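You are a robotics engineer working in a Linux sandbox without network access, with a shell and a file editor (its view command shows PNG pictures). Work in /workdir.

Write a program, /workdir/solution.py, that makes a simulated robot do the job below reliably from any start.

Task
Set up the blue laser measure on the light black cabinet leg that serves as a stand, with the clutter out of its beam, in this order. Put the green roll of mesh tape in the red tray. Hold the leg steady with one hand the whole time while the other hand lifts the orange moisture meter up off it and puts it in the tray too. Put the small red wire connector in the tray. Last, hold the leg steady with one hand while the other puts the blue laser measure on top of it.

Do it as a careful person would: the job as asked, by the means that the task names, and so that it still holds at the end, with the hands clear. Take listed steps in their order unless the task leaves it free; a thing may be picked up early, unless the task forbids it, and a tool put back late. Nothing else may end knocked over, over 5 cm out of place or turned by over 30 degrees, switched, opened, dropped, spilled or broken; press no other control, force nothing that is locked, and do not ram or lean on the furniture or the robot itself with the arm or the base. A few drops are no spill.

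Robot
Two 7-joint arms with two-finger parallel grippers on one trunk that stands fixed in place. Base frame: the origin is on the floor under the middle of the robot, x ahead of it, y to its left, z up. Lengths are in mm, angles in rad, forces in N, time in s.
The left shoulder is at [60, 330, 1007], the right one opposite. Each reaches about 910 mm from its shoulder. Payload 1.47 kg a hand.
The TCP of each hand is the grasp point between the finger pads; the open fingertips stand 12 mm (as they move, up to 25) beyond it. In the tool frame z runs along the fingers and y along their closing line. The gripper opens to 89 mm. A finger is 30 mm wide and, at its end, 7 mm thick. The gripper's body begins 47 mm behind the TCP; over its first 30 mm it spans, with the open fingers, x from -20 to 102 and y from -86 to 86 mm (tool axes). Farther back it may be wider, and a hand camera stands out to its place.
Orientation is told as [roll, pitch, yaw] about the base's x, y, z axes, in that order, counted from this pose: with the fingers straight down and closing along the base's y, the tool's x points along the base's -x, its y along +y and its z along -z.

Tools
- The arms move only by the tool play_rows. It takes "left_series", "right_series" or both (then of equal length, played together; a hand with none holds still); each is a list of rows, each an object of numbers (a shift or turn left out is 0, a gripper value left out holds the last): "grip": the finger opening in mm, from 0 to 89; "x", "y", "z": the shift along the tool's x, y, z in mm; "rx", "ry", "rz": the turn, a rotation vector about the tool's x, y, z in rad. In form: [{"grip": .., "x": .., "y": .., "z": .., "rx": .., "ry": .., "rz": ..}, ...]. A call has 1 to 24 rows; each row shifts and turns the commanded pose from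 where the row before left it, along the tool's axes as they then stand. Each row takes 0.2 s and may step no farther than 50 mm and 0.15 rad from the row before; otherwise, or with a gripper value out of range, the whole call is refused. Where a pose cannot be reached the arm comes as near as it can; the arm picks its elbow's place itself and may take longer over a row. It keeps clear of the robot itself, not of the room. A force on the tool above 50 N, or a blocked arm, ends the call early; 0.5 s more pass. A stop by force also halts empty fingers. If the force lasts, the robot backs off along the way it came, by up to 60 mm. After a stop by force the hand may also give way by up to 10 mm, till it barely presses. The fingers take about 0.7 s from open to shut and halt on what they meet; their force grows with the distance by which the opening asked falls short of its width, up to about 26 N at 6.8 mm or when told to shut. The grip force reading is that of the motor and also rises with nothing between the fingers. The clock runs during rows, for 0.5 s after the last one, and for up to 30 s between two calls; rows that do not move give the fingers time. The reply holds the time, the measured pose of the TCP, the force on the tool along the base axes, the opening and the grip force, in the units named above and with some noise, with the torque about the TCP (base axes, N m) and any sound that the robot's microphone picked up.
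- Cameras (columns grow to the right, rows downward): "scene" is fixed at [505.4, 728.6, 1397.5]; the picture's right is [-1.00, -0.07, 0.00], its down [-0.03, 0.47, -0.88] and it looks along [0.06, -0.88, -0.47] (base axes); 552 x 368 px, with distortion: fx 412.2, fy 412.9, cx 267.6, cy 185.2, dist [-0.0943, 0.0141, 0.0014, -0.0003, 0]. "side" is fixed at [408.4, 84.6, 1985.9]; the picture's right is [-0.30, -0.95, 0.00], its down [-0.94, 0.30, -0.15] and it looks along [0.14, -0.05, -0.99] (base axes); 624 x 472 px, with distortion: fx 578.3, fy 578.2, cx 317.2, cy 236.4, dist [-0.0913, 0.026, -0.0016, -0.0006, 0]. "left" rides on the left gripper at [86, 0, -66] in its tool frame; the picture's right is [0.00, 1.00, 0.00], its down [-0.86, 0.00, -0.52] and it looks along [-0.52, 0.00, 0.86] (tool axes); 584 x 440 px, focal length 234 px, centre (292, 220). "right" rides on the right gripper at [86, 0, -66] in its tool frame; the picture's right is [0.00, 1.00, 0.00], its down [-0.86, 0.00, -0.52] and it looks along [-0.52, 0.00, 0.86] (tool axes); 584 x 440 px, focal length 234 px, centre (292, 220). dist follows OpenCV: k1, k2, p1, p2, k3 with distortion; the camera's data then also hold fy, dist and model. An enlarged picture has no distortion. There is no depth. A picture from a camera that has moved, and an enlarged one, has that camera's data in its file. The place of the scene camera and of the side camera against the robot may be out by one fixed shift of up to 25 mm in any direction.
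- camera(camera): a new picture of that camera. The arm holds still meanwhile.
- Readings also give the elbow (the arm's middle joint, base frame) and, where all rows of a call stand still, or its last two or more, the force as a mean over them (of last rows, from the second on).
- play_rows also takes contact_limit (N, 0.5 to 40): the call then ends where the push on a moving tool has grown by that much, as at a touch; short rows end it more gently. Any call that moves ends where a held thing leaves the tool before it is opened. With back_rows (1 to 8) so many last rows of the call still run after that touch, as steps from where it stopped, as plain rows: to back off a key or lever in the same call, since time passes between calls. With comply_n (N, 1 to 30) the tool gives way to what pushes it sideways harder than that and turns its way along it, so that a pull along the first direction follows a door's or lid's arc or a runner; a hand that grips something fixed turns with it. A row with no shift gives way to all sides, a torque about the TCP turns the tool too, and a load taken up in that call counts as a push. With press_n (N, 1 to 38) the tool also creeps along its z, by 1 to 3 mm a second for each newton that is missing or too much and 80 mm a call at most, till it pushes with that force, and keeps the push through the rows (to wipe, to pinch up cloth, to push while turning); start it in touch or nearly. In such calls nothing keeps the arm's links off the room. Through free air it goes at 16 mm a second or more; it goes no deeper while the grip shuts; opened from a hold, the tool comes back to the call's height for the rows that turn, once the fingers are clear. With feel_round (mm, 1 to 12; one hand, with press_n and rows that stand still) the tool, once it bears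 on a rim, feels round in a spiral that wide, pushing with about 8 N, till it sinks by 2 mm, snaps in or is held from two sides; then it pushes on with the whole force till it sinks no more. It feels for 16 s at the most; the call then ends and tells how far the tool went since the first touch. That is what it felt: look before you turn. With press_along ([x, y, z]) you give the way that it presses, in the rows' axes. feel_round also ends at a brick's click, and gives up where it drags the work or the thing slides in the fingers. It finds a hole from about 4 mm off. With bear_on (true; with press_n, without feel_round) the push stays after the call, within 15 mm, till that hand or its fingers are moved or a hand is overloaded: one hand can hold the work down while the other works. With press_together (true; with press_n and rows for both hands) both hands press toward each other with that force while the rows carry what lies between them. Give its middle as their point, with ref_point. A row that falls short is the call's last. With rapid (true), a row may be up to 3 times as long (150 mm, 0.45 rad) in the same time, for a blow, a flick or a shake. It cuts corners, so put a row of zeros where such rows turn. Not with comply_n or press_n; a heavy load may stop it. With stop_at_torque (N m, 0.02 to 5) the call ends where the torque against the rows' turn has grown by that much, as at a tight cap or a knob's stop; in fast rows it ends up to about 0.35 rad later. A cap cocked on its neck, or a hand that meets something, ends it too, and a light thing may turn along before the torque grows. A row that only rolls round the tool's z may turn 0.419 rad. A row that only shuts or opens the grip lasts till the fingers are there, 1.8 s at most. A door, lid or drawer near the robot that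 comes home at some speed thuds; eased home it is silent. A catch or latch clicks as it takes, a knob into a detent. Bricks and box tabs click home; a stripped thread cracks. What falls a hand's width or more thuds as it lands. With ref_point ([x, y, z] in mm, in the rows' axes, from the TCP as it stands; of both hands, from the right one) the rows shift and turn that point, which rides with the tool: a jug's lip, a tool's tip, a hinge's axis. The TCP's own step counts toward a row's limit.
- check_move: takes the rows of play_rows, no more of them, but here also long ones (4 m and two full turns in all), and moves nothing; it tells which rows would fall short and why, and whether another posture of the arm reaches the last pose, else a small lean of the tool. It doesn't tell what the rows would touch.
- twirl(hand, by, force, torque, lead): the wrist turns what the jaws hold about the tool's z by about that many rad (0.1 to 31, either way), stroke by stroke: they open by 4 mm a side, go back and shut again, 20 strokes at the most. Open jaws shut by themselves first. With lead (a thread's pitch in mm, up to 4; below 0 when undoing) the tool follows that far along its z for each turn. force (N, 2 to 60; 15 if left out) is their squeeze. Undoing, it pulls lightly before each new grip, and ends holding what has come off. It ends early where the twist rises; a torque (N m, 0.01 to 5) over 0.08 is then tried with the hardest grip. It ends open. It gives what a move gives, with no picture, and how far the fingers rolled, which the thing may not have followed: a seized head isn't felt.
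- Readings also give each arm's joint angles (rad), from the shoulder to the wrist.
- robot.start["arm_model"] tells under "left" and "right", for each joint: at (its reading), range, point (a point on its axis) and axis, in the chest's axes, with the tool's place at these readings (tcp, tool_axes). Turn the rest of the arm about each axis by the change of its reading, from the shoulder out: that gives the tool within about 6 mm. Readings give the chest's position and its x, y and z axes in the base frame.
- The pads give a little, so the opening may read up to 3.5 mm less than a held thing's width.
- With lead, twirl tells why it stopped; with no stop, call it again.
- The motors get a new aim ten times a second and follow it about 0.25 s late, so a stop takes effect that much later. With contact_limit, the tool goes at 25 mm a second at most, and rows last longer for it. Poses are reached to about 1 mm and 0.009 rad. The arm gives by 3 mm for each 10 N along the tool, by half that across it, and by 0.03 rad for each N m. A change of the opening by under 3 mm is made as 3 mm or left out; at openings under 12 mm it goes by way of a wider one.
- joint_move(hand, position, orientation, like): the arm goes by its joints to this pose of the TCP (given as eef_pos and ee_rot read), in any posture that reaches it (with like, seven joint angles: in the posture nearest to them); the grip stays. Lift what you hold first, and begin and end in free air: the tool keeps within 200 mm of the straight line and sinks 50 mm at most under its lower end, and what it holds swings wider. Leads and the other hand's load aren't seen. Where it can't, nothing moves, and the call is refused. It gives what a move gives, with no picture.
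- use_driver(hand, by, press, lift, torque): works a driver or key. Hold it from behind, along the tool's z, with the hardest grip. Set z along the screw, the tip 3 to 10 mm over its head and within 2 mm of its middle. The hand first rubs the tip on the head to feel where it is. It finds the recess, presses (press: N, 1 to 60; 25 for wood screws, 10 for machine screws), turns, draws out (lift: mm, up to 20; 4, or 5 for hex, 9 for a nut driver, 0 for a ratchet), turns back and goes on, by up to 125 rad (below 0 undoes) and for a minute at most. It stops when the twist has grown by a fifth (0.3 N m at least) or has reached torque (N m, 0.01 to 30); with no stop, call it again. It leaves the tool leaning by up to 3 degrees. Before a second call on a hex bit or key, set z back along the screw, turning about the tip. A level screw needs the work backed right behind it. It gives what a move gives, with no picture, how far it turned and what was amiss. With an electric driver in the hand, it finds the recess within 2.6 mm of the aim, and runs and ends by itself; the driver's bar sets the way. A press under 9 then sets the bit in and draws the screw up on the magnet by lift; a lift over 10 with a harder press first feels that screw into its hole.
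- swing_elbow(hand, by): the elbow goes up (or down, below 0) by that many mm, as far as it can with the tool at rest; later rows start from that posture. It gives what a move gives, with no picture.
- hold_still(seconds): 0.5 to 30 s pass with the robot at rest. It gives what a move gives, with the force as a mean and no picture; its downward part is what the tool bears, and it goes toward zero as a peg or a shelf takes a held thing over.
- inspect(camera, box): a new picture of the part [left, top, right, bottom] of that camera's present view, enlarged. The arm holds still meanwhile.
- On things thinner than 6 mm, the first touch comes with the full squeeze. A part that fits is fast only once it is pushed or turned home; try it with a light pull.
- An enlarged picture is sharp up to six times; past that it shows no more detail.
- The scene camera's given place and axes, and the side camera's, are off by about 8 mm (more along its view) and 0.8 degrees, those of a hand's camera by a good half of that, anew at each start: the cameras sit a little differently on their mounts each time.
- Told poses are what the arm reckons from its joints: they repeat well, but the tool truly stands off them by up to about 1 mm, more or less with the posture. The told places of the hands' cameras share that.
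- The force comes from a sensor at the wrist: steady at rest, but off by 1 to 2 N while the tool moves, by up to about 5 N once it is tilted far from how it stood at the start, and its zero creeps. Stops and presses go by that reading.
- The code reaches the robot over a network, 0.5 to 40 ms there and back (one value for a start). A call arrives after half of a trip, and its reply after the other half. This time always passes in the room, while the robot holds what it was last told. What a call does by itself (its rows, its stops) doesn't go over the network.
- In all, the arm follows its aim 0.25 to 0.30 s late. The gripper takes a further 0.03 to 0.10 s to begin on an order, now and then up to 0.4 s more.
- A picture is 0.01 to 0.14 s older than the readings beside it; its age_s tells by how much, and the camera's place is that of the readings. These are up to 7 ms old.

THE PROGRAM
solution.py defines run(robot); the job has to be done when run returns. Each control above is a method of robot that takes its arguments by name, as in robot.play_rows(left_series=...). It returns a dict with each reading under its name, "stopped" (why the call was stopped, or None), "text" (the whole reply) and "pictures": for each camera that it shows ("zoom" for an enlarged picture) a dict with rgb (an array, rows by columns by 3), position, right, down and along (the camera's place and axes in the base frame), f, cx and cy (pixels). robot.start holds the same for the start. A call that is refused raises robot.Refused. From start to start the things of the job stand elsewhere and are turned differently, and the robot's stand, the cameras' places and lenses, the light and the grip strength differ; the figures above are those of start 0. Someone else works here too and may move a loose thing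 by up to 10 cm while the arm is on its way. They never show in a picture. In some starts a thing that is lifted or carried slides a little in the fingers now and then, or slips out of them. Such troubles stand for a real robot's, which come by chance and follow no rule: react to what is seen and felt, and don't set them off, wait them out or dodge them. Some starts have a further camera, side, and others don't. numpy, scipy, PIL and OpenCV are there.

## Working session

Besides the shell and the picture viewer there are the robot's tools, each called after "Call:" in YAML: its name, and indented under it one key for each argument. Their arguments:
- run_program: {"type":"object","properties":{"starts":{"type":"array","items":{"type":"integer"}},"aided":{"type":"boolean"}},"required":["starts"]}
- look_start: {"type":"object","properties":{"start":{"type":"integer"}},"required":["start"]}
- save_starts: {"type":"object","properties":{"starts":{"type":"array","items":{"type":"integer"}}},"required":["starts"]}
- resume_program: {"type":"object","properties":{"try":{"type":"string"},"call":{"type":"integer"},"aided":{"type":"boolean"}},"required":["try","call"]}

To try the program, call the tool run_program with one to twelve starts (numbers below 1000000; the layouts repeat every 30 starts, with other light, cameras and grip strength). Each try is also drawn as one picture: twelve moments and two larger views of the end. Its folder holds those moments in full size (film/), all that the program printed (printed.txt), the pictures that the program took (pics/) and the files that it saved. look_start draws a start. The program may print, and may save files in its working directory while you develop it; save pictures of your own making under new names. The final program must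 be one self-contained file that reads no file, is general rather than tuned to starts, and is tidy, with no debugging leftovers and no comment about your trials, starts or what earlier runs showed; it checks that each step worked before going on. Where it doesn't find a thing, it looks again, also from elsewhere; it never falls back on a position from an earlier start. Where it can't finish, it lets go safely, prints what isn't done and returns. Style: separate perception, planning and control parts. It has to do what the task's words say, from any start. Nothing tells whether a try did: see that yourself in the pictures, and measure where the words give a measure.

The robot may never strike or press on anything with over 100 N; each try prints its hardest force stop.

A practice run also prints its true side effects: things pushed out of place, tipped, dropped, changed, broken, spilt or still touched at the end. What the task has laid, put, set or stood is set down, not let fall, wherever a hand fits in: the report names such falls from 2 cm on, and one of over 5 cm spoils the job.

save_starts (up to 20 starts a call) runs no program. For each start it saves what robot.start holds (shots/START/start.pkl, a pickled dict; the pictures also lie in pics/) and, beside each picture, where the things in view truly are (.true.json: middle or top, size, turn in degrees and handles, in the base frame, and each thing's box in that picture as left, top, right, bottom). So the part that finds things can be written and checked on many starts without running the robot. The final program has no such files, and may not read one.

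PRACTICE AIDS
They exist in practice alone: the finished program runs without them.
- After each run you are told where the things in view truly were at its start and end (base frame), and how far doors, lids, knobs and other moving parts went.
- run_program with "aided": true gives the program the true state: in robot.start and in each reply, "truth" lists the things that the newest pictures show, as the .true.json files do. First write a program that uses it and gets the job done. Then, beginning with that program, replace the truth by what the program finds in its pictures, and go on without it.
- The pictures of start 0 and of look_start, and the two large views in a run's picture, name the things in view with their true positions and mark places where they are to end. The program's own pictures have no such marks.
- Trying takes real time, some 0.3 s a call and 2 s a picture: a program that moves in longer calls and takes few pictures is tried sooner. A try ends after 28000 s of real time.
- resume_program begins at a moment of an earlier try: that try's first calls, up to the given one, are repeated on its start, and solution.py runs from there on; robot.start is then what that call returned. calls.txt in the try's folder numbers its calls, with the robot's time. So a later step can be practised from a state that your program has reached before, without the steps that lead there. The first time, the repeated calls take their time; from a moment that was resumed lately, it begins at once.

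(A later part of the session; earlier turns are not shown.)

```bash
cd /workdir && sed -n 1,520p src/d_plan.py
```

```text
# Clearances are measured up to this much; hands keep this much more from each other.
AMPLE = 25.0
BETWEEN_ARMS = 6.0
CLUTTER_HEIGHT = 10.0
HEADROOM = 8.0
BERTH = 6.0


class Room:
    """What is known to stand where: bench, things, flat clutter, arms' joints and openings.

    headroom is kept free under what hangs overhead, and berth round what could be toppled;
    mishaps counts the grasps that went wrong.
    """

    def __init__(self, arms):
        self.arms = arms
        self.bench = None
        self.clutter = None
        self.poses = {}
        self.stances = {}
        self.headroom = self.berth = 0.0
        self.mishaps = Counter()

    def imagined(self, poses=(), stances=()):
        """A copy in which arms or things stand elsewhere (things also nowhere, with None)."""
        room = copy.copy(self)
        room.poses = {thing: pose for thing, pose in {**self.poses, **dict(poses)}.items()
                      if pose is not None}
        room.stances = {**self.stances, **dict(stances)}
        return room

    def wary(self):
        """A copy with margins to spare."""
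        room = self.imagined()
        room.headroom, room.berth = HEADROOM, BERTH
        return room

    def steadied(self):
        """A copy in which the leg is held and can't be toppled."""
        room = self.imagined()
        room.berth = 0.0
        return room

    def body(self, hand, model=hand_bulk):
        """Balls round an arm and its hand as they stand."""
        arm, (joints, gap) = self.arms[hand], self.stances[hand]
        return np.vstack([arm.balls(joints[None])[0], placed(arm.tool(joints), model(round(gap)))])

    def over_bench(self, points, margin=0.0):
        local = carry(invert(self.bench), points)
        return np.maximum(from_span(local[..., 0], FIXTURES["bench"][0]),
                          from_span(local[..., 1], FIXTURES["bench"][1])) < -margin

    def from_fixtures(self, groups):
        """For each group of balls, its distance from the fixed parts of the workplace."""
        local = np.concatenate([carry(invert(self.bench), groups[..., :3]), groups[..., 3:]], -1)
        low, high = bounds(local)
        least = np.full(len(groups), AMPLE)
        for box in np.array(list(FIXTURES.values()), float):
            box[2, 0] -= self.headroom
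            near = np.all((low < box[:, 1] + AMPLE) & (high > box[:, 0] - AMPLE), axis=1)
            if near.any():
                distances = (from_box(local[near], *box) - local[near, :, 3]).min(axis=1)
                least[near] = np.minimum(least[near], distances)
        return least

    def from_things(self, groups):
        """For each group of balls, its distance from the things."""
        least = np.full(groups.shape[:2], AMPLE)
        spans = list(zip(*bounds(groups.reshape(-1, 4))))
        for thing, pose in self.poses.items():
            if from_box(pose[:3, 3], *spans) > thing.radius + AMPLE:
                continue
            near = length(groups[..., :3] - pose[:3, 3]) - groups[..., 3] < thing.radius + AMPLE
            close = groups[near]
            if len(close):
                distances = thing.distance(carry(invert(pose), close[:, :3])) - close[:, 3]
                berth = self.berth if pose[2, 3] > BENCH_TOP + 45 else 0.0
                least[near] = np.minimum(least[near], distances - berth)
        above = groups[..., 2] - groups[..., 3] - BENCH_TOP - CLUTTER_HEIGHT
        low = above < AMPLE
        if self.clutter is not None and low.any():
            beside = self.clutter.query(groups[low][:, :2], distance_upper_bound=100)[0]
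            beside -= groups[low][:, 3] + 3
            least[low] = np.minimum(least[low], np.maximum(beside, above[low]))
        return least.min(axis=1)


def from_balls(groups, others, farthest=60.0):
    """For each ball of an array, its distance from the nearest of some others, up to a limit."""
    flat = groups.reshape(-1, 4)
    spans = np.full(len(flat), farthest)
    low, high = bounds(flat)
    others = others[from_box(others, *zip(low, high)) - others[:, 3] < farthest]
    if len(others):
        near = from_box(flat, *zip(*bounds(others))) - flat[:, 3] < farthest
        gaps = (cdist(others[:, :3], flat[near, :3]) - others[:, 3:]).min(axis=0) - flat[near, 3]
        spans[near] = np.minimum(gaps, farthest)
    return spans.reshape(groups.shape[:-1])


def tight(clearance, wanted):
    """A cost that is 0 with the wanted clearance and 1 with none."""
    return np.maximum(0, 1 - clearance / wanted) ** 2


def eased(clearances, poses):
    """Clearances along a way, with what is lacking at its start forgiven for the first 60 mm."""
    covered = np.r_[0, np.cumsum(apart(poses[1:], poses[:-1])[0])]
    return clearances + max(0, 1.5 - clearances[0]) * np.clip(2 - covered / 30, 0, 1)


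def cheapest(options):
    return min(filter(None, options), key=lambda option: option.cost, default=None)


def by_cost(options):
    return sorted(options, key=lambda option: option.cost)


class Workspace:
    """The room as one arm meets it, with the other arm standing in it."""

    def __init__(self, room, hand):
        self.room, self.hand, self.arm = room, hand, room.arms[hand]
        self.joints, self.gap = room.stances[hand]
        column = room.arms[other(hand)].column()
        self.coarse = np.vstack([column, room.body(other(hand))])
        self.fine = np.vstack([column, room.body(other(hand), hand_balls)])

    def imagined(self, poses):
        return Workspace(self.room.imagined(poses), self.hand)

    def inward(self, point):
        """The level direction from a point toward the shoulder."""
        return unit((self.arm.shoulder - point) * [1, 1, 0])

    def from_other_arm(self, groups):
        least = from_balls(groups, self.coarse)
        close = least < AMPLE
        if close.any():
            least[close] = from_balls(groups[close], self.fine)
        return least.min(axis=1) - BETWEEN_ARMS

    def from_all(self, groups):
        return np.minimum.reduce([self.room.from_fixtures(groups), self.room.from_things(groups),
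                                  self.from_other_arm(groups)])

    def load_clearance(self, thing, poses):
        return self.from_all(placed(poses, balls(thing.skin)))

    def hand_clearance(self, tools, gap):
        """How far the hand keeps from everything; the detailed model is used only where needed."""
        least = self.from_all(placed(tools, hand_bulk(round(gap))))
        doubtful = np.flatnonzero(least < 16)
        for stride in (11, 1) if len(doubtful) > 30 else (1,):
            if len(doubtful):
                detail = hand_balls(round(gap))[::stride]
                least[doubtful] = self.from_all(placed(tools[doubtful], detail))
                doubtful = doubtful[least[doubtful] > -1]
        return least

    def arm_clearance(self, joints, gap):
        """How far the arm keeps from everything, and its hand from its own upper arm."""
        limbs = self.arm.balls(joints)
        hand = placed(self.arm.tool(joints), hand_bulk(round(gap)))
        tip = np.concatenate([limbs[:, -2:], hand], axis=1)
        spans = length(tip[:, :, None, :3] - limbs[:, None, :5, :3])
        upper = (spans - tip[:, :, None, 3] - limbs[:, None, :5, 3]).min(axis=(1, 2))
        return np.minimum.reduce([self.from_all(limbs) - 4, upper - 10,
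                                  from_balls(tip, self.arm.column()).min(axis=1) - 10])

    def clearance(self, joints, gap):
        return np.minimum(self.hand_clearance(self.arm.tool(joints), gap),
                          self.arm_clearance(joints, gap))

    def postures(self, tools, gap, leans=(0.0,)):
        """For each tool pose the best joint vector and its cost, which is inf if there is none."""
        best, costs = np.zeros((len(tools), 7)), np.full(len(tools), np.inf)
        near = np.flatnonzero(self.arm.in_range(tools))
        for lean in leans if len(near) else ():
            joints, reached = self.arm.reach(tools[near], lean)
            if reached.any():
                index, joints = near[reached], joints[reached]
                clearance = self.arm_clearance(joints, gap)
                cost = self.arm.strain(joints) + tight(clearance, 20) + 0.1 * abs(lean)
                better = (clearance > 1) & (cost < costs[index])
                best[index[better]], costs[index[better]] = joints[better], cost[better]
        return best, costs

    def sweep(self, joints, waypoints, gap):
        """Follow straight ways through the waypoints in thought; None if the arm can't.

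        The result has the joints and the tool poses on the way, and the least clearance.
        """
        poses = subdivided([self.arm.tool(joints)] + waypoints, 30, 0.15)
        if not self.arm.in_range(poses[1:]).all():
            return None
        tools = subdivided([poses[0]] + waypoints, 8, 0.06)
        clearance = eased(self.hand_clearance(tools, gap), tools).min()
        path = self.arm.follow(joints, poses) if clearance > 0 else None
        if path is None:
            return None
        clearance = min(clearance, eased(self.arm_clearance(path, gap), poses).min())
        return SimpleNamespace(path=path, tools=tools, waypoints=waypoints, clearance=clearance)


# ---- Ways of an empty hand -----------------------------------------------------------

def home_joints(arm, hand):
    """The arm drawn in and turned to its own side."""
    side = turn(z=0.9 if hand == "left" else -0.9)
    return arm.reach((shift(*arm.shoulder) @ side @ aimed((260, 0, 50), 0))[None])[0][0]


@functools.lru_cache(maxsize=None)
def transit_joints(arm):
    """Compact postures all round the shoulder, which serve as stops on a way."""
    forms = ((230, 50, 0), (300, 25, 0.15), (400, 50, 0.6), (520, 65, 0.95))
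    tools = [shift(*arm.shoulder) @ turn(z=azimuth) @ aimed((radius, 0, height), 0, tilt)
             for azimuth in np.arange(-1.5, 1.6, 0.3) for radius, height, tilt in forms]
    joints, reached = arm.reach(np.array(tools))
    return joints[reached]


def plan_travel(space, start, end, gap):
    """Joint vectors that lead an empty hand from start to end through free air, or None."""
    arm = space.arm
    ends = np.array([start, end])
    tools = arm.tool(ends)
    slack = np.minimum(space.clearance(ends, gap) - 1.5, 12)

    def free(a, b):
        line = np.linspace(a, b, int(np.abs(b - a).max() / 0.035) + 2)
        places = arm.tool(line)[:, :3, 3]
        needed = np.minimum(12, (slack + 0.08 * length(places[:, None] - tools[:, :3, 3])).min(1))
        straight = np.linspace(places[0], places[-1], len(line))
        return (length(places - straight).max() < 170
                and places[:, 2].min() > min(places[0, 2], places[-1, 2]) - 35
                and np.all(space.clearance(line, gap) > needed))

    if free(start, end):
        return [end]
    shares = (0.25, 0.5, 0.75)
    wishes = [(blend(*tools, share), (0, 60), (0, 60), shares) for share in shares]
    wishes += [(tools[k], (0, 80, 180), (-30, 0, 50, 110), (k, 0.25 + 0.5 * k)) for k in (0, 1)]
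    wishes += [(tools[k] @ shift(z=-way), (0,), (0,), (k,)) for k in (0, 1) for way in (60, 130)]
    goals, seeds = map(np.array, zip(*[
        (shift(*(way * space.inward(tool[:3, 3]) + rise * UP)) @ tool,
         start + share * (end - start))
        for tool, *spans in wishes for way, rise, share in itertools.product(*spans)]))
    solved, reached = arm.solve(goals, seeds)
    stops = np.vstack([transit_joints(arm), solved[reached]])
    stops = np.vstack([ends, stops[space.clearance(stops, gap) > 12]])
    spans = length((stops[:, None] - stops) * [1, 1, 0.7, 0.7, 0.4, 0.5, 0.2]) ** 1.3 + 0.4
    checked = set()
    for _ in range(600):
        total, before = dijkstra(spans, indices=1, return_predecessors=True)
        if not np.isfinite(total[0]):
            break
        route = [0]
        while route[-1] != 1:
            route.append(before[route[-1]])
        for a, b in zip(route, route[1:]):
            if (a, b) not in checked and not free(stops[a], stops[b]):
                spans[a, b] = spans[b, a] = 0
                break
            checked.add((a, b))
        else:
            return list(stops[route[1:]])
    return None


def ways_out(tool, distance):
    """Lists of waypoints by which a hand may leave a place."""
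    back = -tool[:3, 2]
    level = unit((back if abs(back[2]) < 0.99 else -tool[:3, 0]) * [1, 1, 0])
    ways = [[distance * back], [30 * UP, 30 * UP + (distance - 30) * back],
            [0.5 * distance * back, 0.5 * distance * (back + level)],
            [45 * UP, 45 * UP + (distance - 45) * level],
            [distance * (0.95 * level + 0.3 * UP)], [distance * level],
            [distance * (0.85 * back + 0.3 * UP)], [45 * back, 45 * back + 40 * UP],
            [0.6 * distance * back]]
    return [[shift(*step) @ tool for step in way] for way in ways]


def plan_way_out(space, joints, gap, distance):
    """The roomiest way of an empty hand back out of where it is; None if none is free."""
    found = []
    for rank, way in enumerate(ways_out(space.arm.tool(joints), distance)):
        result = space.sweep(joints, way, gap)
        if result is not None and result.clearance > 0.5:
            end = space.clearance(result.path[-1:], gap)[0]
            result.cost = 0.05 * rank + 0.5 * tight(result.clearance, 6) + tight(end, 15)
            found.append(result)
            if cheapest(found).cost < 0.05 * (rank + 3):
                break
    return cheapest(found)


def plan_escape(space, trail):
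    """Of the trail by which a hand came and its ways out, the least crowded one."""
    tool = space.arm.tool(space.joints)

    def crowding(way):
        tools = subdivided([tool] + way, 8, 0.06)
        path = space.arm.follow(space.joints, tools)
        if path is None:
            return np.inf
        return np.sum(tight(space.hand_clearance(tools, space.gap), 6)
                      + 10 * tight(space.arm_clearance(path, space.gap), 4))

    return min([trail] * bool(trail) + ways_out(tool, 60) + ways_out(tool, 30), key=crowding)


def plan_way_in(space, joints, gap, distance):
    """A way out, taken in reverse, whose outer end the arm can get to from where it stands.

    Where there is room, that end lies higher than the things, in case one of them is moved.
    """
    way = plan_way_out(space, joints, gap, distance)
    if way is None:
        return None
    rise = LEG_TOP - bounds(placed(way.waypoints[-1], hand_balls(round(gap))))[0][2]
    higher = rise > 25 and space.sweep(
        joints, way.waypoints + [shift(z=rise) @ way.waypoints[-1]], gap)
    if higher and higher.clearance > way.clearance - 0.5:
        higher.cost = way.cost
        if plan_travel(space, space.joints, higher.path[-1], gap):
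            return higher
    return way if plan_travel(space, space.joints, way.path[-1], gap) else None


def plan_views(space, point, slant):
    """Joint vectors from which the hand's camera has a point in clear view, best first.

    The camera looks straight down, or slanting by about the given angle.
    """
    radial = heading(point - space.arm.shoulder)
    sight = HAND_CAMERA[:3, :3] @ [0, -0.12, 1.0]
    sides, tilts, distances = corners(np.radians([0, -30, 30, -60, 60, -90, 90]),
                                      np.radians([20, 35, 50, 65]), (230, 300, 380)).T
    offsets = -HAND_CAMERA[:3, 3] - distances[:, None] * sight
    tools = np.array([aimed(point, radial + side, tilt) @ shift(*offset)
                      for side, tilt, offset in zip(sides, tilts, offsets)])
    joints, strain = space.postures(tools, OPEN)
    costs = strain + 0.1 * np.abs(sides) + (tilts - 0.5 - slant) ** 2 + distances / 300
    usable = np.isfinite(strain) & (space.hand_clearance(tools, OPEN) > 15)
    return by_cost(SimpleNamespace(joints=joints[k], azimuth=radial + sides[k], cost=costs[k])
                   for k in np.flatnonzero(usable))


# ---- Grasps --------------------------------------------------------------------------

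def pad_points(gap):
    return corners(np.linspace(-13.5, 13.5, 10), (0,), fingertip(gap) - 2 - np.arange(1.5, 39, 3))


def pinch(tilt, depth, width):
    """The tool pose whose pads reach this deep below the origin, centred on it.

    Also gives how far the sunk part of the pads spreads to either side.
    """
    pad = carry(aimed((0, 0, 0), 0, tilt), pad_points(width))
    level = pad[:, 2].min() - 1.5 + depth
    sunk = pad[pad[:, 2] < level, 0]
    middle, spread = (sunk.max() + sunk.min()) / 2, np.ptp(sunk) / 2 + 1.5
    return aimed((-middle, 0, -level), 0, tilt), spread


def grasp_of(kind, tool, held, width, cost):
    """Grasps of one kind hold a thing alike; held is its pose in the tool frame."""
    return SimpleNamespace(kind=kind, tool=tool, held=held, width=round(width), cost=cost)


def device_grasps(thing, pose):
    """Pinches across a device that spare its keys, from above or slanting along it.

    A skew one turns the device square as it closes, unless it jams on the rounded end.
    """
    attitude = np.round(resting_attitude(thing, pose))
    _, width, height = np.abs(attitude[:3, :3] @ thing.size)
    jaws = corners(np.linspace(-18, 18, 7), (-width / 2 - 3, width / 2 + 3),
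                   fingertip(width) + np.arange(3, -45, -6))
    for end, tilt, back, deep in itertools.product(
            (0, np.pi), np.radians([0, 12, 24, 34, 43, 52, 60]), (-22, 0, 14, 28, 40, 50), (0, 1)):
        seat = invert(attitude) @ turn(z=end) @ shift(-back, 0, height / 2)
        grip, _ = pinch(tilt, 24 if deep else 17 + 3 * (tilt > 0.5), width)
        pad = carry(seat @ grip, pad_points(width))
        touching = np.all(np.abs(pad) < thing.size / 2 - 3, axis=1)
        if touching.sum() >= 20 and thing.distance(carry(seat @ grip, jaws)).min() > 2.5:
            cost = 0.3 * tilt ** 2 + (pad[touching, 0].mean() / 55) ** 2 + 18 / touching.sum()
            for skew in (0, -0.25, 0.25) if back > 20 else (0,):
                yield grasp_of((end, tilt, back, deep), pose @ seat @ turn(z=skew) @ grip,
                               invert(seat @ grip), width, cost + abs(skew) * (5 + 6 * (back > 45)))


def tape_grasps(thing, pose):
    """Pinches of the roll's wall, with one finger in the hole."""
    inner, outer = TAPE_RADII
    for side, tilt, depth in itertools.product(
            (-1, 1), np.radians([0, 12, 24, 32, 40, 52]), (22, 30, 38)):
        grip, spread = pinch(tilt, depth, 45)
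        if spread < 25:
            wall = np.sqrt(inner ** 2 - spread ** 2)
            grip = shift(0, side * (outer + wall) / 2, thing.size[2] / 2) @ grip
            for azimuth in np.radians(np.arange(0, 360, 15)):
                yield grasp_of((side, tilt, depth), pose @ turn(z=azimuth) @ grip, invert(grip),
                               outer - wall, 1.8 * tilt + 1.5 * tilt ** 2 + 15 / depth)


def connector_grasps(thing, pose):
    """Pinches across the connector, upright or lying."""
    lying = abs(pose[2, 2]) < 0.7
    azimuths = (heading(pose[:, 2]) + np.radians([-20, 0, 20, 160, 180, 200]) if lying
                else np.radians(np.arange(0, 360, 20)))
    top = thing.size[0 if lying else 2] / 2
    for tilt, spare in itertools.product(np.radians([0, 15, 30, 42, 52]), (5.5, 9)):
        grip = shift(z=top) @ pinch(tilt, 2 * top - spare, 17)[0]
        for azimuth in azimuths:
            tool = shift(*pose[:3, 3]) @ turn(z=azimuth) @ grip
            cost = tilt ** 2 + 8 / (2 * top - spare) + lying * abs(tool[:3, 1] @ pose[:3, 2])
            yield grasp_of((tilt, spare, lying * azimuth), tool,
                           invert(tool) @ pose if lying else invert(grip), 18, cost)


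def leg_grasps(thing, pose):
    """Pinches of the thin upper part of the bare leg."""
    for tilt, azimuth in itertools.product(np.radians([0, 20, 40, 55]), np.arange(18) * np.pi / 9):
        tool = pose @ turn(z=azimuth) @ shift(z=thing.size[2] / 2) @ pinch(tilt, 28, 28)[0]
        yield grasp_of((tilt, azimuth), tool, invert(tool) @ pose, 28, tilt ** 2)


GRASPS = {TAPE: tape_grasps, METER: device_grasps, LASER: device_grasps,
          CONNECTOR: connector_grasps, LEG: leg_grasps}


def plan_grasps(space, thing):
    """Grasps of a thing where it lies that the hand can take, cheapest first."""
    grasps = list(GRASPS[thing](thing, space.room.poses[thing]))
    tools, widths = np.array([g.tool for g in grasps]), np.array([g.width for g in grasps])
    near = space.arm.in_range(tools)
    openings, fits = np.zeros(len(tools)), np.full(len(tools), np.inf)
    around = space.imagined({thing: None})
    for width in np.unique(widths[near]):
        index = np.flatnonzero(near & (widths == width))
        shut = around.hand_clearance(tools[index], width)
        for spare in (28, 20, 12):
            clearance = space.hand_clearance(tools[index], width + spare)
            fit = np.where((clearance > 2) & (shut > 1.5), tight(clearance, 7) + 4 / spare, np.inf)
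            better = fit < fits[index]
            openings[index[better]], fits[index[better]] = width + spare, fit[better]
    index = np.flatnonzero(np.isfinite(fits))
    joints, strain = space.postures(tools[index], OPEN, leans=(0.0, -0.7, 0.7))
    for n, k in enumerate(index):
        grasps[k].hand, grasps[k].joints, grasps[k].opening = space.hand, joints[n], openings[k]
        grasps[k].cost += fits[k] + strain[n] + space.room.mishaps[space.hand, grasps[k].kind]
    return by_cost(grasps[k] for k in index[np.isfinite(strain)])


LEG_WIDTH = 37.0
LEG_OPENING = 78.0


def plan_holds(space):
    """Grasps of the leg's column from the side, near the fingertips; a few for each azimuth."""
    x, y, _ = space.room.poses[LEG][:3, 3]
    azimuths, slopes, heights = corners(np.radians(np.arange(0, 360, 8)),
                                        np.radians([11, 15, 19, 22, 25, 28, 32]),
                                        (30, 36, 42, 48)).T
    tools = np.array([aimed((x, y, BENCH_TOP + height), azimuth, np.pi / 2 - slope) @ shift(z=-13)
                      for azimuth, slope, height in zip(azimuths, slopes, heights)])
    index = np.flatnonzero(space.arm.in_range(tools))
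    if not len(index):
        return []
    clearance = np.minimum(space.hand_clearance(tools[index], LEG_OPENING),
                           space.hand_clearance(tools[index], LEG_WIDTH + 16))
    index, clearance = index[clearance > 3], clearance[clearance > 3]
    joints, strain = space.postures(tools[index], LEG_WIDTH, leans=(0.0, -0.6, 0.6, -1.2, 1.2))
    costs = strain + tight(clearance, 8) + 4 * slopes[index] ** 2 + (heights[index] - 30) / 80
    holds = by_cost(SimpleNamespace(hand=space.hand, tool=tools[k], joints=joints[n],
                                    width=LEG_WIDTH, opening=LEG_OPENING, kind=azimuths[k],
                                    cost=costs[n] + space.room.mishaps[space.hand, azimuths[k]])
                    for n, k in enumerate(index) if np.isfinite(costs[n]))
    return thinned(holds, lambda hold: hold.kind, 3)


def thinned(options, key, count):
    """The first few options for each value of a key."""
    seen = Counter()
    return [option for option in options
            if seen.update([key(option)]) or seen[key(option)] <= count]


# ---- Places to set things down: stacks of poses, and their costs ---------------------

def spun(poses, costs, degrees):
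    """Each pose turned all round about its own upright."""
    turned = [pose_of(pose[:3, 3], (turn(z=yaw) @ pose)[:3, :3])
              for pose in poses for yaw in np.radians(np.arange(0, 360, degrees))]
    return np.array(turned).reshape(-1, 4, 4), np.repeat(costs, 360 // degrees)


def tray_targets(room, thing, attitude, ends=(-1, 1)):
    """Poses on the tray's free floor; the tape goes to an end, to leave room for the rest."""
    tray, around = room.poses[TRAY], room.imagined({thing: None})
    yaws = np.radians([0, 82, 90, 98, 180, 262, 270, 278, 45, 135, 225, 315])
    yaws = yaws[:1] if thing.round else yaws
    places = corners(np.arange(-108, 109, 3), np.arange(-66, 67, 3 if thing.round else 6), (0,))
    if thing is TAPE:
        places = corners(np.outer(ends, (41, 45)).ravel(), (0, -5, 5), (0,))
    poses = np.array([tray @ turn(z=yaw) @ attitude for yaw in yaws] * len(places))
    poses[:, :3, 3] = np.repeat(carry(tray, places), len(yaws), axis=0)
    poses[:, 2, 3] = thing.standing(0, 0, TRAY_FLOOR, 0, attitude)[2, 3]
    skins = placed(shift(z=12) @ poses, balls(thing.skin))
    inside = from_box(carry(invert(tray), skins[..., :3]), *TRAY_INSIDE).max(axis=1) < -2.5
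    poses, skins = poses[inside], skins[inside]
```

```bash
cd /workdir && sed -n 520,1000p src/d_plan.py
```

```text
    poses, skins = poses[inside], skins[inside]
    clearance = around.from_things(skins)
    costs = tight(clearance, 10)
    if thing is TAPE:
        costs += (45 - np.abs(carry(invert(tray), poses[:, :3, 3])[:, 0])) / 8
    if thing is CONNECTOR:
        costs += tight(around.from_things(placed(shift(z=24) @ poses, balls([0 * UP], 12))), AMPLE)
    index = np.flatnonzero(clearance > 2.5)
    index = index[np.argsort(costs[index], kind="stable")]
    if thing is CONNECTOR:
        index = thinned(index, lambda k: tuple(np.round(poses[k, :2, 3] / 25)), 1)[:24]
    poses, costs = poses[index[:160]], costs[index[:160]]
    return spun(poses, costs, 20) if thing.round else (poses, costs)


def leg_targets(room, thing, attitude):
    """Poses on top of the leg; none for a thing that would not be upright."""
    x, y, _ = room.poses[LEG][:3, 3]
    count = int(attitude is UPRIGHT)
    return spun([thing.standing(x, y, LEG_TOP)] * count, np.zeros(count), 10)


def sparing(hold, thing, targets):
    """The targets at which a thing leaves the steadying hand its way out."""
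    poses, costs = targets
    swept = placed(hold.way_out.tools, hand_balls(round(hold.opening))).reshape(-1, 4)
    clearance = np.array([np.min(thing.distance(carry(invert(pose), swept[:, :3])) - swept[:, 3])
                          for pose in poses])
    return poses[clearance > 0.4], (costs + tight(clearance, 15))[clearance > 0.4]


def bench_targets(space, thing, attitude=None, onward=lambda grasp: 0.0):
    """Poses on the free bench; the more easy grasps the hand has there, the cheaper.

    onward gives what it costs to go on from there in a grasp.
    """
    room = space.room
    pose = room.poses[thing]
    present = resting_attitude(thing, pose)
    flat = thing.standing(0, 0, BENCH_TOP, heading((pose @ invert(present))[:, 0]),
                          present if attitude is None else attitude)
    offsets = corners(*[np.arange(-420, 421, 15 if thing is TAPE else 30)] * 2, (0,))
    places = (pose[:3, 3] + offsets @ room.bench[:3, :3].T) * [1, 1, 0] + flat[:3, 3]
    places = places[room.over_bench(places, 0.8 * thing.radius)
                    & (length(places - space.arm.shoulder) < 920)]
    if not len(places):
        return np.zeros((0, 4, 4)), np.zeros(0)
    poses = np.array([pose_of(place, flat[:3, :3]) for place in places])
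    poses, _ = spun(poses, places[:, 0], 360 if thing.round else 20)
    grasps = [g for g in GRASPS[thing](thing, flat) if g.cost < 3.5]
    grasps = grasps[::len(grasps) // 150 + 1]
    stretch = space.arm.stretch(poses[:, None] @ invert(flat) @ np.array([g.tool for g in grasps]))
    efforts = np.array([grasp.cost + onward(grasp) for grasp in grasps])
    ease = np.exp(-efforts - np.maximum(abs(stretch - 500) / 45 - 2, 0))
    ease = np.mean(ease * (stretch < Arm.LONGEST_STRETCH - 8), axis=1)
    clearance = room.imagined({thing: None}).from_things(placed(poses, balls(thing.skin[::2], 35)))
    costs = (-np.log(ease + 1e-9) + 1.5 * tight(clearance + 35, 60)
             + length((poses - pose)[:, :2, 3]) / 170)
    index = np.flatnonzero((ease > 0) & (clearance + 35 > 6))
    return poses[index], costs[index] - costs[index].min(initial=10)


def pitched(poses, tools, angle):
    """Poses turned about the tools' closing lines, by an angle that makes the tools steeper."""
    spins = Rotation.from_rotvec(tools[:, :3, 1] * -angle).as_matrix()
    result = poses.copy()
    result[:, :3, :3] = spins @ poses[:, :3, :3]
    return result


def lowered_skin(thing, pose):
    """Balls round a thing and where it is just before it is lowered, in its own frame."""
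    return balls(np.vstack([thing.skin[::2], thing.skin[1::2] + 16 * pose[2, :3]]))


def plan_releases(space, thing, held, width, targets, now, thorough=False):
    """Tool poses that put a held thing on one of the targets, cheapest first.

    Where the hand doesn't fit in all the way, it lets go a few mm short, or with one end of
    the thing down first.
    """
    poses, costs = targets
    index = np.argsort(costs, kind="stable")
    releases = []
    easings = [(0, 0), (5, 0), (0, 0.1), (10, 0), (0, 0.18), (14, 0), (0, 0.25)]
    for short, pitch in easings + [(7, 0.15), (18, 0)] * thorough:
        if not len(index) or len(releases) > (40 if thorough else 8):
            break
        if pitch and (thing is TAPE or poses[0, 2, 3] > LEG_TOP):
            continue
        ends = pitched(poses[index], poses[index] @ invert(held), pitch)
        falls = thing.foot(poses[index]) - thing.foot(ends) + short
        ends[:, 2, 3] += falls
        tools = ends @ invert(held)
        kept = np.flatnonzero(space.arm.in_range(tools))[:450]
        beside = space.from_other_arm(placed(ends[kept], lowered_skin(thing, ends[0])))
        clearance = np.minimum(space.hand_clearance(tools[kept], width + 8),
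                               beside - 1 + 3 * thorough)
        kept, clearance, beside = (values[clearance > 1.5 - thorough]
                                   for values in (kept, clearance, beside))
        cost = (costs[index[kept]] + falls[kept] / 6 + 1.5 * tight(clearance, 8)
                + 2 * tight(beside, AMPLE) + 0.1 * apart(tools[kept], now)[1])
        order = np.argsort(cost)[:100]
        _, strain = space.postures(tools[kept[order]], width)
        releases += [SimpleNamespace(tool=tools[kept[k]], target=poses[index[kept[k]]],
                                     short=short, cost=cost[k] + strain[n])
                     for n, k in enumerate(order) if np.isfinite(strain[n])]
        index = np.delete(index, kept)
    return by_cost(releases)


# ---- Moving a thing ------------------------------------------------------------------

def plan_lift(space, joints, thing, held, width):
    """The way of a grasped thing up off its place.

    It goes inward too where the arm is stretched, it tips up where the arm has no room
    above, and it first slides out where something hangs over the thing.
    """
    def is_roofed(tool):
        above = placed(shift(z=25) @ tool[None] @ held, balls(thing.skin))
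        return space.room.from_fixtures(above)[0] < 8

    tool = space.arm.tool(joints)
    inward, front = space.inward(tool[:3, 3]), -space.room.bench[:3, 1]
    ups = [[12 * UP], [12 * UP + 12 * inward], [2 * UP + 2 * inward, 10 * UP + 30 * inward]]
    slides = [[1.5 * UP, 1.5 * UP + way * front, 12 * UP + (way + 4) * front]
              for way in (14, 28, 42)]
    ways = [(way, 0) for way in (slides + ups if is_roofed(tool) else ups + slides)]
    for way, pitch in ways + [(way, -0.07) for way in ups[:2]]:
        start = pitched((tool @ held)[None], tool[None], pitch)[0] @ invert(held)
        result = space.sweep(joints, [shift(*step) @ start for step in way], width)
        if result is not None and result.clearance > 0 and not is_roofed(result.tools[-1]):
            load = space.load_clearance(thing, result.tools @ held)
            if load.min() > min(load[0], 0) - 2 and load[-1] > min(load[0] + 2, 5):
                result.roofed = is_roofed(tool)
                return result
    return None


def plan_carry(space, joints, thing, held, width, release, thorough):
    """A low way of a held thing to a point over its target, and from there down."""
    tool = space.arm.tool(joints)
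    foot, goal_foot = thing.foot(tool @ held), thing.foot(release.tool @ held)
    drops = np.arange(14, 170, 4.0)
    skins = placed(np.array([shift(z=z) for z in drops]) @ release.tool @ held, balls(thing.skin))
    barred = np.minimum(space.from_other_arm(skins) + 3 * thorough,
                        space.room.from_fixtures(skins)) < 1.5
    if barred[0]:
        return None
    clear = space.from_all(skins[:np.argmax(np.r_[barred, True])])
    needed = np.clip(clear[:12].max() - 1.5, 2 - 4 * thorough, 8)
    lowest = goal_foot + drops[np.argmax(clear > min(1.3 * needed, clear.max() - 0.1))]
    # The fingers pass above the switch of a device, should it fall out from between them.
    heights = np.array([22 if thing.round else 44, 74, 86, 114, 145]
                       + [22, 67, 100, 108, 128] * thorough)
    levels = np.unique(np.clip(BENCH_TOP + heights + 8 * (thing is TAPE), lowest,
                               goal_foot + drops[len(clear) - 1]))
    overs = np.array([shift(z=level - goal_foot) @ release.tool for level in levels])
    levels = levels[np.isfinite(space.postures(overs, width)[1])]
    inward = space.inward((tool[:3, 3] + release.tool[:3, 3]) / 2)
    first = space.load_clearance(thing, (tool @ held)[None])[0]
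    # In a slanting pinch the tape may swing into line with the fingers, and so hang lower.
    sag = shift(z=-(thing is TAPE) * TAPE_RADII[1] * length(held[2, :2]))
    found = []
    ways = list(itertools.product(levels, (0, 40), (0, 90, -90), (0.5,), (0, 1)))
    if thorough:
        ways += list(itertools.product(levels, (0, 80), (0, 50, 140), (0.25, 0.75), (-1, 1)))
    for level, drawn, aside, share, early in ways:
        if sum(result.level == level for result in found) == 2:
            continue
        start = shift(*(max(level - foot, 0) * UP + drawn * inward)) @ tool
        over = shift(z=level - goal_foot) @ release.tool
        halfway = shift(*(aside * inward)) @ blend(start, over, share)
        if early:
            halfway[2, 3] = (max if early > 0 else min)(start[2, 3], over[2, 3])
        waypoints = [start, halfway, over]
        load = space.load_clearance(thing, subdivided([tool] + waypoints, 15, 0.15) @ held)
        if (load.min() < min(needed, first - 1.5)
                or not space.room.over_bench((halfway @ held)[None, :3, 3], 20)[0]):
            continue
        result = space.sweep(joints, waypoints + [release.tool], width)
        if result is None or result.clearance < 0.5:
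            continue
        over_steps = len(subdivided([tool] + waypoints, 8, 0.06))
        passing = space.hand_clearance(result.tools[3:over_steps], width).min()
        sagging = space.load_clearance(thing, sag @ subdivided(waypoints, 15, 0.15) @ held).min()
        snags = sagging < min(load.min(), 6) - 0.5
        result.level = level
        result.cost = (1.5 * tight(passing, 12) + 0.5 * tight(result.clearance, 6) + 0.4 * snags
                       + 0.3 * tight(load.min(), 12) + 0.3 * space.arm.strain(result.path).max()
                       + (abs(aside) + drawn + level - BENCH_TOP) / 400)
        found.append(result)
        if passing > 8 and not snags or len(found) == 8:
            break
    return cheapest(found)


def plan_delivery(space, joints, thing, held, width, targets, tries, thorough=False):
    """How to bring a held thing onto a target and get the hand out; None if there's no way."""
    tried = []
    now = space.arm.tool(joints)
    for release in plan_releases(space, thing, held, width, targets, now, thorough):
        if any(np.all(np.less(apart(release.tool, tool), (25, 0.3))) for tool in tried):
            continue
        if len(tried) == tries:
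            break
        tried.append(release.tool)
        release.carry = plan_carry(space, joints, thing, held, width, release, thorough)
        if release.carry is None:
            continue
        after = space.imagined({thing: release.target})
        for spare in (22, 14, 8):
            release.opening = width + spare
            release.way_out = plan_way_out(after, release.carry.path[-1], release.opening, 70)
            if release.way_out is not None and (spare == 8 or release.way_out.clearance > 2.5):
                release.cost += release.carry.cost + release.way_out.cost
                return release
    return None


def releaser(space, thing, targets):
    """A function that gives the releases for a grasp, and works them out once for each kind."""
    bare, known = space.imagined({thing: None}), {}

    def releases(grasp):
        if grasp.kind not in known:
            known[grasp.kind] = plan_releases(bare, thing, grasp.held, grasp.width, targets,
                                              grasp.tool)
        return known[grasp.kind]

    return releases


def plan_options(space, thing, targets, enough):
    """Grasps from which a target can be reached, each with its releases, cheapest first."""
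    options, releases = [], releaser(space, thing, targets)
    grasps = [grasp for grasp in (plan_grasps(space, thing) if len(targets[0]) else ())
              if (targets[0][0] @ invert(grasp.held))[2, 2] < -0.35]
    for grasp in thinned(grasps, lambda grasp: grasp.kind, 3)[:110]:
        if sum(option.cost < grasp.cost + 1.2 for option in options) >= enough:
            break
        if releases(grasp):
            options.append(SimpleNamespace(grasp=grasp, releases=releases(grasp),
                                           cost=grasp.cost + releases(grasp)[0].cost))
    return by_cost(options)


def plan_move(space, thing, grasp, targets):
    """The whole way of a thing in this grasp: in, up, over, down and out; None if there's none."""
    bare = space.imagined({thing: None})
    way_in = plan_way_in(space, grasp.joints, grasp.opening, 90)
    lift = way_in and plan_lift(bare, grasp.joints, thing, grasp.held, grasp.width)
    delivery = lift and plan_delivery(bare, lift.path[-1], thing, grasp.held, grasp.width,
                                      targets, tries=3)
    return delivery and SimpleNamespace(grasp=grasp, way_in=way_in, lift=lift, delivery=delivery,
                                        hold=None, target=delivery.target,
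                                        cost=grasp.cost + way_in.cost + delivery.cost)


def first_few(plans, count, tries):
    """The cheapest of the first plans that work out."""
    return cheapest(itertools.islice(filter(None, itertools.islice(plans, tries)), count))


def plan_alone(space, thing, targets):
    """A move of a thing to a target by one hand, the other arm staying as it is."""
    return first_few((plan_move(space, thing, option.grasp, targets)
                      for option in plan_options(space, thing, targets, 14)), 2, 14)


def pair_up(space, thing, options, holds):
    """Pairs of a grasp and a hold of the leg that leave each other room, cheapest first."""
    cases = [(option.grasp, release) for option in options for release in option.releases[:30]]
    costs = np.array([grasp.cost + release.cost for grasp, release in cases])

    def room_needed(grasp, release, model):
        return np.vstack([placed(grasp.tool, model(round(grasp.opening))),
                          placed(release.tool, model(round(grasp.width + 14))),
                          placed(release.target, lowered_skin(thing, release.target)[::2])])

    coarse = np.array([room_needed(grasp, release, hand_bulk) for grasp, release in cases])
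    pairs = []
    for hold in holds:
        beside = Workspace(space.room.imagined(stances={hold.hand: (hold.joints, hold.width)}),
                           space.hand)
        hopes = from_balls(coarse, beside.coarse).min(axis=1) + 8 - BETWEEN_ARMS
        index = np.argsort(costs + 2.5 * tight(hopes, 30))[:40]
        index = index[hopes[index] > -8]
        if len(index):
            fine = np.array([room_needed(*cases[k], hand_balls) for k in index])
            pairs += [SimpleNamespace(grasp=cases[k][0], hold=hold, space=beside, spare=gap,
                                      cost=costs[k] + hold.cost + 2.5 * tight(gap, 30))
                      for k, gap in zip(index, beside.from_other_arm(fine)) if gap > 3]
    pairs = thinned(by_cost(pairs), lambda pair: (pair.grasp.kind, pair.hold.kind), 1)
    return thinned(thinned(pairs, lambda pair: pair.grasp.kind, 2), lambda pair: pair.hold.kind, 5)


def plan_steadied(space, thing, targets):
    """A move of a thing by one hand, together with a hold of the leg by the other."""
    holder = Workspace(space.room, other(space.hand))

    def worked_out(pair):
        hold = copy.copy(pair.hold)
        hold.way_in = plan_way_in(holder, hold.joints, hold.opening, 90)
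        if hold.way_in is None or hold.way_in.clearance < 2:
            return None
        plan = plan_move(pair.space, thing, pair.grasp, targets)
        hold.way_out = plan and plan_way_out(holder.imagined({thing: plan.target}), hold.joints,
                                             hold.opening, 80)
        if hold.way_out is None or hold.way_out.clearance < 2:
            return None
        plan.hold = hold
        plan.spare = pair.spare  #DEV
        plan.cost += hold.cost + hold.way_out.cost + 2.5 * tight(pair.spare, 30)
        return plan

    options = plan_options(space, thing, targets, 40)
    holds = options and plan_holds(holder)
    pairs = holds and pair_up(space, thing, options, holds)
    return first_few(map(worked_out, pairs), 2, 16)


def plan_drag(space, thing, targets):
    """A slide of a thing over the bench, under the shut fingertips; None if there's none."""
    pose = space.room.poses[thing]
    poses, costs = targets
    distances, angles = apart(poses, pose)
    index = np.flatnonzero((angles < 0.01) & (distances > 10) & (distances < 300))
    lies_flat = pose[2, 2] > 0.997 and thing.foot(pose) < BENCH_TOP + 2
    if thing.bare is None or not lies_flat or not len(index):
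        return None
    tools, effort = [], []
    for point, tilt, side in itertools.product(carry(pose, thing.bare),
                                               np.radians([25, 38, 48, 56, 62, 67]),
                                               np.radians([0, -15, 15])):
        tools.append(aimed(point, heading(point - space.arm.shoulder) + side, tilt)
                     @ shift(15, 0, 1 - fingertip(0)))
        effort.append(0.3 * tilt ** 2 + abs(side) + length((point - space.arm.shoulder)[:2]) / 300)
    tools = shift(z=8) @ np.array(tools)
    joints, strain = space.postures(tools, 0)
    effort = np.where(space.hand_clearance(tools, 0) > 6, effort + strain, np.inf)
    bare = space.imagined({thing: None})
    for k in np.argsort(effort)[:6]:
        way_in = np.isfinite(effort[k]) and plan_way_in(space, joints[k], 0, 60)
        for n in index[np.argsort(costs[index])][:25] if way_in else ():
            slide = shift(*(poses[n] - pose)[:2, 3])
            passing = bare.room.from_things(
                placed(subdivided([pose, slide @ pose], 8, 1), balls(thing.skin)))
            if passing.min() < min(passing[0] - 1, 12 if thing is not TAPE else 6):
                continue
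            way = bare.sweep(joints[k], [shift(z=-8) @ slide @ tools[k]], 0)
            way_out = way and way.clearance > 3 and plan_way_out(bare, way.path[-1], 0, 60)
            if way_out:
                touch = SimpleNamespace(hand=space.hand, tool=tools[k], opening=0)
                return SimpleNamespace(touch=touch, way_in=way_in, slide=slide, way_out=way_out,
                                       target=slide @ pose, cost=costs[n] + strain[k] + 1)
    return None


def relocations(space, planner, thing, targets, tries):
    """Plans that take a thing to one of the targets, each to another part of the bench.

    A try that fails gives None.
    """
    poses, costs = targets
    for _ in range(tries):
        plan = planner(space, thing, (poses, costs)) if len(poses) else None
        if len(poses):
            distances, angles = apart(poses, plan.target if plan else poses[np.argmin(costs)])
            if plan:
                near = (distances < 45) & ((angles < 0.4) | thing.round)
                plan.targets = poses[near], (distances / 30 + 2 * angles * (not thing.round))[near]
                plan.cost += planner is plan_alone
            others = distances > np.where(angles < 0.5, 70, 45)
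            poses, costs = poses[others], costs[others]
        yield plan


def staging_targets(space, thing, goals):
    """Poses on the bench from which a hand can readily take a thing to one of the goals."""
    releases = releaser(space, thing, goals)
    return bench_targets(space, thing, onward=lambda grasp: min(
        (release.cost for release in releases(grasp)), default=np.inf))


def plan_relocation(room, thing, hands, stagings, plan_step, fair):
    """A drag or a move to one of the stagings after which plan_step(room) succeeds best.

    If none does that, the one that leaves the thing handiest.
    """
    sources = [relocations(Workspace(room, hand), planner, thing, targets, 7) for targets, hand,
               planner in itertools.product(stagings, hands, (plan_drag, plan_alone))]
    plans = []
    for rank, batch in enumerate(zip(*sources)):
        for plan in filter(None, batch):
            plan.then = plan_step(room.imagined({thing: plan.target}))
            plan.cost += plan.then.cost if plan.then else 20
            plans.append(plan)
        if any(plan.then and plan.then.cost < fair + rank for plan in plans):
            break
    return cheapest(plans)


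def plan_return(room, thing, place, hands):
    """A move of a thing, unturned and by less than 5 cm, back toward a place; or None."""
    pose = room.poses[thing]
    steps = np.vstack([ring(way, 0, 16) for way in (15, 30, 43)])
    poses = np.array([shift(*step) @ pose for step in steps])
    gains = length((pose - place)[:2, 3]) - length((poses - place)[:, :2, 3])
    clearance = room.imagined({thing: None}).from_things(placed(poses, balls(thing.skin)))
    good = (gains > 12) & (clearance > 8)
    targets = poses[good], (43 - gains[good]) / 5
    plan = cheapest(plan_alone(Workspace(room, hand), thing, targets) for hand in hands)
    if plan:
        plan.targets = targets
    return plan


def plan_righting(room, thing, hands):
    """A move that stands a fallen device on an end, or lays it upright from there."""
    on_end = abs(room.poses[thing][2, 0]) > 0.7
    plans = []
    for hand, attitude in itertools.product(hands, [UPRIGHT] if on_end else ON_END):
        space = Workspace(room, hand)
        found = relocations(space, plan_alone, thing, bench_targets(space, thing, attitude), 4)
        plans.append(next((plan for plan in filter(None, found) if on_end or plan_righting(
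            room.imagined({thing: plan.target}), thing, hands)), None))
    return cheapest(plans)
```

```bash
cd /workdir && sed -n 1,330p src/a_geometry.py | grep -v '^$' | sed -n 95,290p; ls runs/*/robot.pkl | tail -40 | tr '\n' ' '
```

```text
    return np.vstack(layers)
def corners(xs, ys, zs):
    return np.array(list(itertools.product(xs, ys, zs)), float)
def edges(xs, ys, zs, spacing=12.0):
    """Points along the edges of a box."""
    spans = (xs, ys, zs)
    points = []
    for axis, (low, high) in enumerate(spans):
        marks = np.linspace(low, high, int(np.ceil(abs(high - low) / spacing)) + 1)
        points.append(corners(*spans[:axis], marks, *spans[axis + 1:]))
    return np.unique(np.vstack(points), axis=0)
def balls(points, radius=0.0):
    """Rows of x, y, z and radius."""
    points = np.asarray(points, float)
    return np.c_[points, np.broadcast_to(radius, len(points))]
def bounds(group):
    """The low and the high corner of the box round a group of balls (or a stack of groups)."""
    *middles, radii = np.ascontiguousarray(np.moveaxis(group, -1, 0))
    return (np.stack([(values - radii).min(axis=-1, initial=1e6) for values in middles], -1),
            np.stack([(values + radii).max(axis=-1, initial=-1e6) for values in middles], -1))
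def from_slabs(*beyond):
    """Signed distance from a solid, given how far points lie beyond each of its slabs."""
    outside = np.sqrt(sum(np.square(np.maximum(part, 0)) for part in beyond))
    return outside + np.minimum(functools.reduce(np.maximum, beyond), 0)
def from_span(values, span):
    return np.abs(values - (span[0] + span[1]) / 2) - (span[1] - span[0]) / 2
def from_box(points, *spans):
    return from_slabs(*[from_span(points[..., axis], span) for axis, span in enumerate(spans)])
def from_tube(points, radii, zs):
    radius = np.hypot(points[..., 0], points[..., 1])
    return from_slabs(from_span(radius, radii), from_span(points[..., 2], zs))
def from_drum(points, radius, zs):
    return from_tube(points, (-radius, radius), zs)
class Shape:
    """What a camera sees: convex parts of one colour, and parts that hide them.
    mark is a flat outline on the top, where the colour ends too: a display or a hole.
    face is the top's own outline, where that shows better from above than the whole does.
    plain picks the points of the parts' outline that have the colour and are clear of shadow.
    """
    def __init__(self, colour, parts, covers=(), mark=None, face=None, plain=None):
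        self.colour, self.parts, self.covers = colour, parts, list(covers)
        self.mark, self.face, self.plain = mark, face, plain
class Thing(Shape):
    """A thing of the job. Its frame lies in its middle, z up, x along its length.
    distance tells how far points are from it, skin holds points along its edges, and bare
    the points of its top where a finger may press.
    """
    def __init__(self, name, size, distance, skin, bare=None, **looks):
        super().__init__(**looks)
        self.bare = bare
        self.name, self.size, self.distance, self.skin = name, np.array(size), distance, skin
        self.round = size[0] == size[1]
        self.radius = length(skin).max()
    def foot(self, poses):
        """The height of its lowest point in a pose (or in a stack of poses)."""
        return carry(poses, np.vstack(self.parts))[..., 2].min(axis=-1)
    def standing(self, x, y, level, yaw=0.0, attitude=UPRIGHT):
        """Its pose at rest on a level."""
        return shift(x, y, level - self.foot(attitude)) @ turn(z=yaw) @ attitude
def device(name, colour, size, display, fittings):
    """A hand-held device: a rounded box with a display, dark grips, switches and pins."""
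    boxes = [tuple((-side / 2, side / 2) for side in size)] + fittings
    return Thing(name, size, lambda p: np.minimum.reduce([from_box(p, *box) for box in boxes]),
                 np.vstack([edges(*box) for box in boxes]),
                 corners((18, 38), (0,), (size[2] / 2,)), colour=colour,
                 parts=[rounded_box(*size, 6.5)],
                 mark=corners(display, (-15.4, 15.4), (size[2] / 2 + 0.3,)),
                 plain=lambda p: (from_span(p[:, 0], (-48, -2)) > 0) | (np.abs(p[:, 1]) < 18))
TRAY_INSIDE = ((-126, 126), (-86, 86), (-26, 300))
TRAY_FLOOR = BENCH_TOP + 4
TAPE_RADII = (34.0, 75.0)
LEG_DRUMS = ((37.5, (-50, -40)), (18.5, (-45, 9)), (14.5, (0, 50)))
LEG_TOP = BENCH_TOP + 100
TRAY = Thing("red tray", (268, 188, 60),
             lambda p: np.maximum(from_box(p, (-134, 134), (-94, 94), (-30, 30)),
                                  -from_box(p, *TRAY_INSIDE)),
             edges((-130, 130), (-90, 90), (-30, 30), 30), colour="red",
             parts=[np.vstack([rounded_rectangle(268, 188, 15, 30),
                               rounded_rectangle(268, 188, 15, 26),
                               rounded_rectangle(258, 178, 10, -30)])])
TAPE = Thing("mesh tape", (150, 150, 50), lambda p: from_tube(p, TAPE_RADII, (-25, 25)),
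             drum(75, -25, 25), ring(54, 25, 12), colour="green",
             parts=[drum(74.6, -25, 25)], mark=ring(34.3, 25), face=ring(74.6, 25))
METER = device("moisture meter", "orange", (130, 55, 28), (-1, 54),
               [((-60, -38), (-8, 8), (14, 29)), ((65, 80), (-11, 11), (-2, 2))])
LASER = device("laser measure", "blue", (125, 55, 30), (-1, 52),
               [((-55, -38), (-8, 8), (15, 30)), ((-25, -7), (-9, 9), (15, 24))])
CONNECTOR = Thing("wire connector", (17, 17, 26), lambda p: from_drum(p, 9.0, (-13, 13)),
                  np.vstack([ring(8.5, -13, 8), ring(5, 13, 8)]), colour="red",
                  parts=[np.vstack([ring(8, -13, 16), ring(4.3, 13, 16)])])
LEG = Thing("cabinet leg", (75, 75, 100),
            lambda p: np.minimum.reduce([from_drum(p, *part) for part in LEG_DRUMS]),
            np.vstack([ring(radius, z, 12) for radius, zs in LEG_DRUMS for z in zs]),
            colour="black", parts=[np.vstack([drum(37.5, -50, -42), ring(35.5, -40)]),
                                   drum(18.5, -45, 8),
                                   np.vstack([drum(13.7, 0, 47), ring(12.5, 49)])],
            plain=lambda p: p[:, 2] > -49.5)
# Fixed parts of the workplace, as boxes in the frame of the bench's free front corner.
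FIXTURES = {
    "bench": ((-2500, 0), (0, 620), (-900, 0)),
    "bench's edging": ((-2500, 6), (-6, 20), (-60, 0)),
    "side counter": ((-2500, -690), (-700, 0), (-900, 0)),
    "robot's stand": ((-2500, 2500), (-2500, 2500), (-900, -130)),
    "wall": ((-2500, 2500), (615, 900), (-900, 1500)),
    "wall rail": ((-2500, 2500), (584, 620), (52, 180)),
    "tools by the wall": ((30, 2500), (545, 620), (-900, 1500)),
    "wall cabinet": ((-2500, -190), (225, 620), (530, 1500)),
    "dust sheet": ((-2500, 25), (190, 240), (455, 1500)),
    "dust sheet's hem": ((-400, 10), (200, 230), (440, 1500)),
    "dust sheet's low point": ((-400, -50), (200, 230), (421, 1500)),
}
# How things can rest. A device may lie on a side, or tilted on its keys; the laser also stands.
LYING = [UPRIGHT, turn(x=np.pi / 2), turn(x=-np.pi / 2), turn(y=0.135) @ turn(x=np.pi)]
ON_END = [turn(y=-np.pi / 2), turn(y=np.pi / 2)]
ATTITUDES = {TRAY: [UPRIGHT], LEG: [UPRIGHT], TAPE: [UPRIGHT], METER: LYING,
             LASER: LYING + ON_END, CONNECTOR: [UPRIGHT, ON_END[1]]}
def resting_attitude(thing, pose):
    """Of the ways in which a thing can lie flat, the one nearest to a pose."""
    return max(ATTITUDES[thing], key=lambda attitude: attitude[2, :3] @ pose[2, :3])
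OPEN = 89.0
HAND_CAMERA = pose_of((86.3, 0, -66), [[0, -0.856, -0.517], [1, 0, 0], [0, -0.517, 0.856]])
def fingertip(gap):
    """How far the fingertips stand beyond the TCP; they swing forward as the jaws close."""
    return np.sqrt(55.0 ** 2 - (gap / 2 - 9) ** 2) - 30
def fingers(gap):
    """The two fingers as a camera sees them, in the tool frame."""
    tip, parts, covers = fingertip(gap) - 2.5, [], []
    for side in (-1, 1):
        def across(near, far):
            return side * (gap / 2 + near), side * (gap / 2 + far)
        parts += [corners((-15.1, 15.1), across(2, 7.1), (tip - 41, tip)),
                  corners((-14.5, 14.5), across(-0.1, 3), (tip - 40, tip + 0.5))]
        covers += [corners((-11, 11), across(3, 15), (tip - 45, tip - 8)),
                   corners((-18, 18), across(-1, 22), (tip - 75, tip - 36))]
    return Shape("grey", parts, covers + [corners((0, 22), (-44, 44), (-49, -47))])
def linkage(gap):
    """The knuckle of one finger and the bend of its link, in the tool frame."""
    return (np.array([0, gap / 2 + 9, fingertip(gap) - 48]),
            np.array([0, np.interp(gap, (0, 38, 60, 89), (45, 63, 71, 81)),
                      np.interp(gap, (0, 38, 60, 89), (-45, -53, -61, -74))]))
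@functools.lru_cache(maxsize=None)
def hand_balls(gap):
    """Balls that make up the hand in detail, in the tool frame."""
    tip, inner = fingertip(gap), gap / 2
    knuckle, bend = linkage(gap)
    side = np.vstack([
        balls(edges((-15, 15), (inner, inner + 7), (tip - 41, tip), 11)),
runs/031_start88/robot.pkl runs/032_start108/robot.pkl runs/032_start110/robot.pkl runs/032_start115/robot.pkl runs/032_start138/robot.pkl runs/032_start145/robot.pkl runs/032_start83/robot.pkl runs/033_start108/robot.pkl runs/033_start121/robot.pkl runs/033_start122/robot.pkl runs/033_start123/robot.pkl runs/033_start124/robot.pkl runs/033_start125/robot.pkl runs/034_start108/robot.pkl runs/035_start126/robot.pkl runs/035_start127/robot.pkl runs/035_start128/robot.pkl runs/035_start129/robot.pkl runs/035_start130/robot.pkl runs/035_start131/robot.pkl runs/035_start132/robot.pkl runs/035_start133/robot.pkl runs/035_start134/robot.pkl runs/035_start135/robot.pkl runs/035_start136/robot.pkl runs/035_start137/robot.pkl runs/036_start139/robot.pkl runs/036_start140/robot.pkl runs/036_start141/robot.pkl runs/036_start142/robot.pkl runs/036_start143/robot.pkl runs/036_start144/robot.pkl runs/036_start146/robot.pkl runs/036_start147/robot.pkl runs/036_start148/robot.pkl runs/036_start149/robot.pkl runs/036_start162/robot.pkl runs/036_start175/robot.pkl runs/039_start173/robot.pkl runs/039_start175/robot.pkl 
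```

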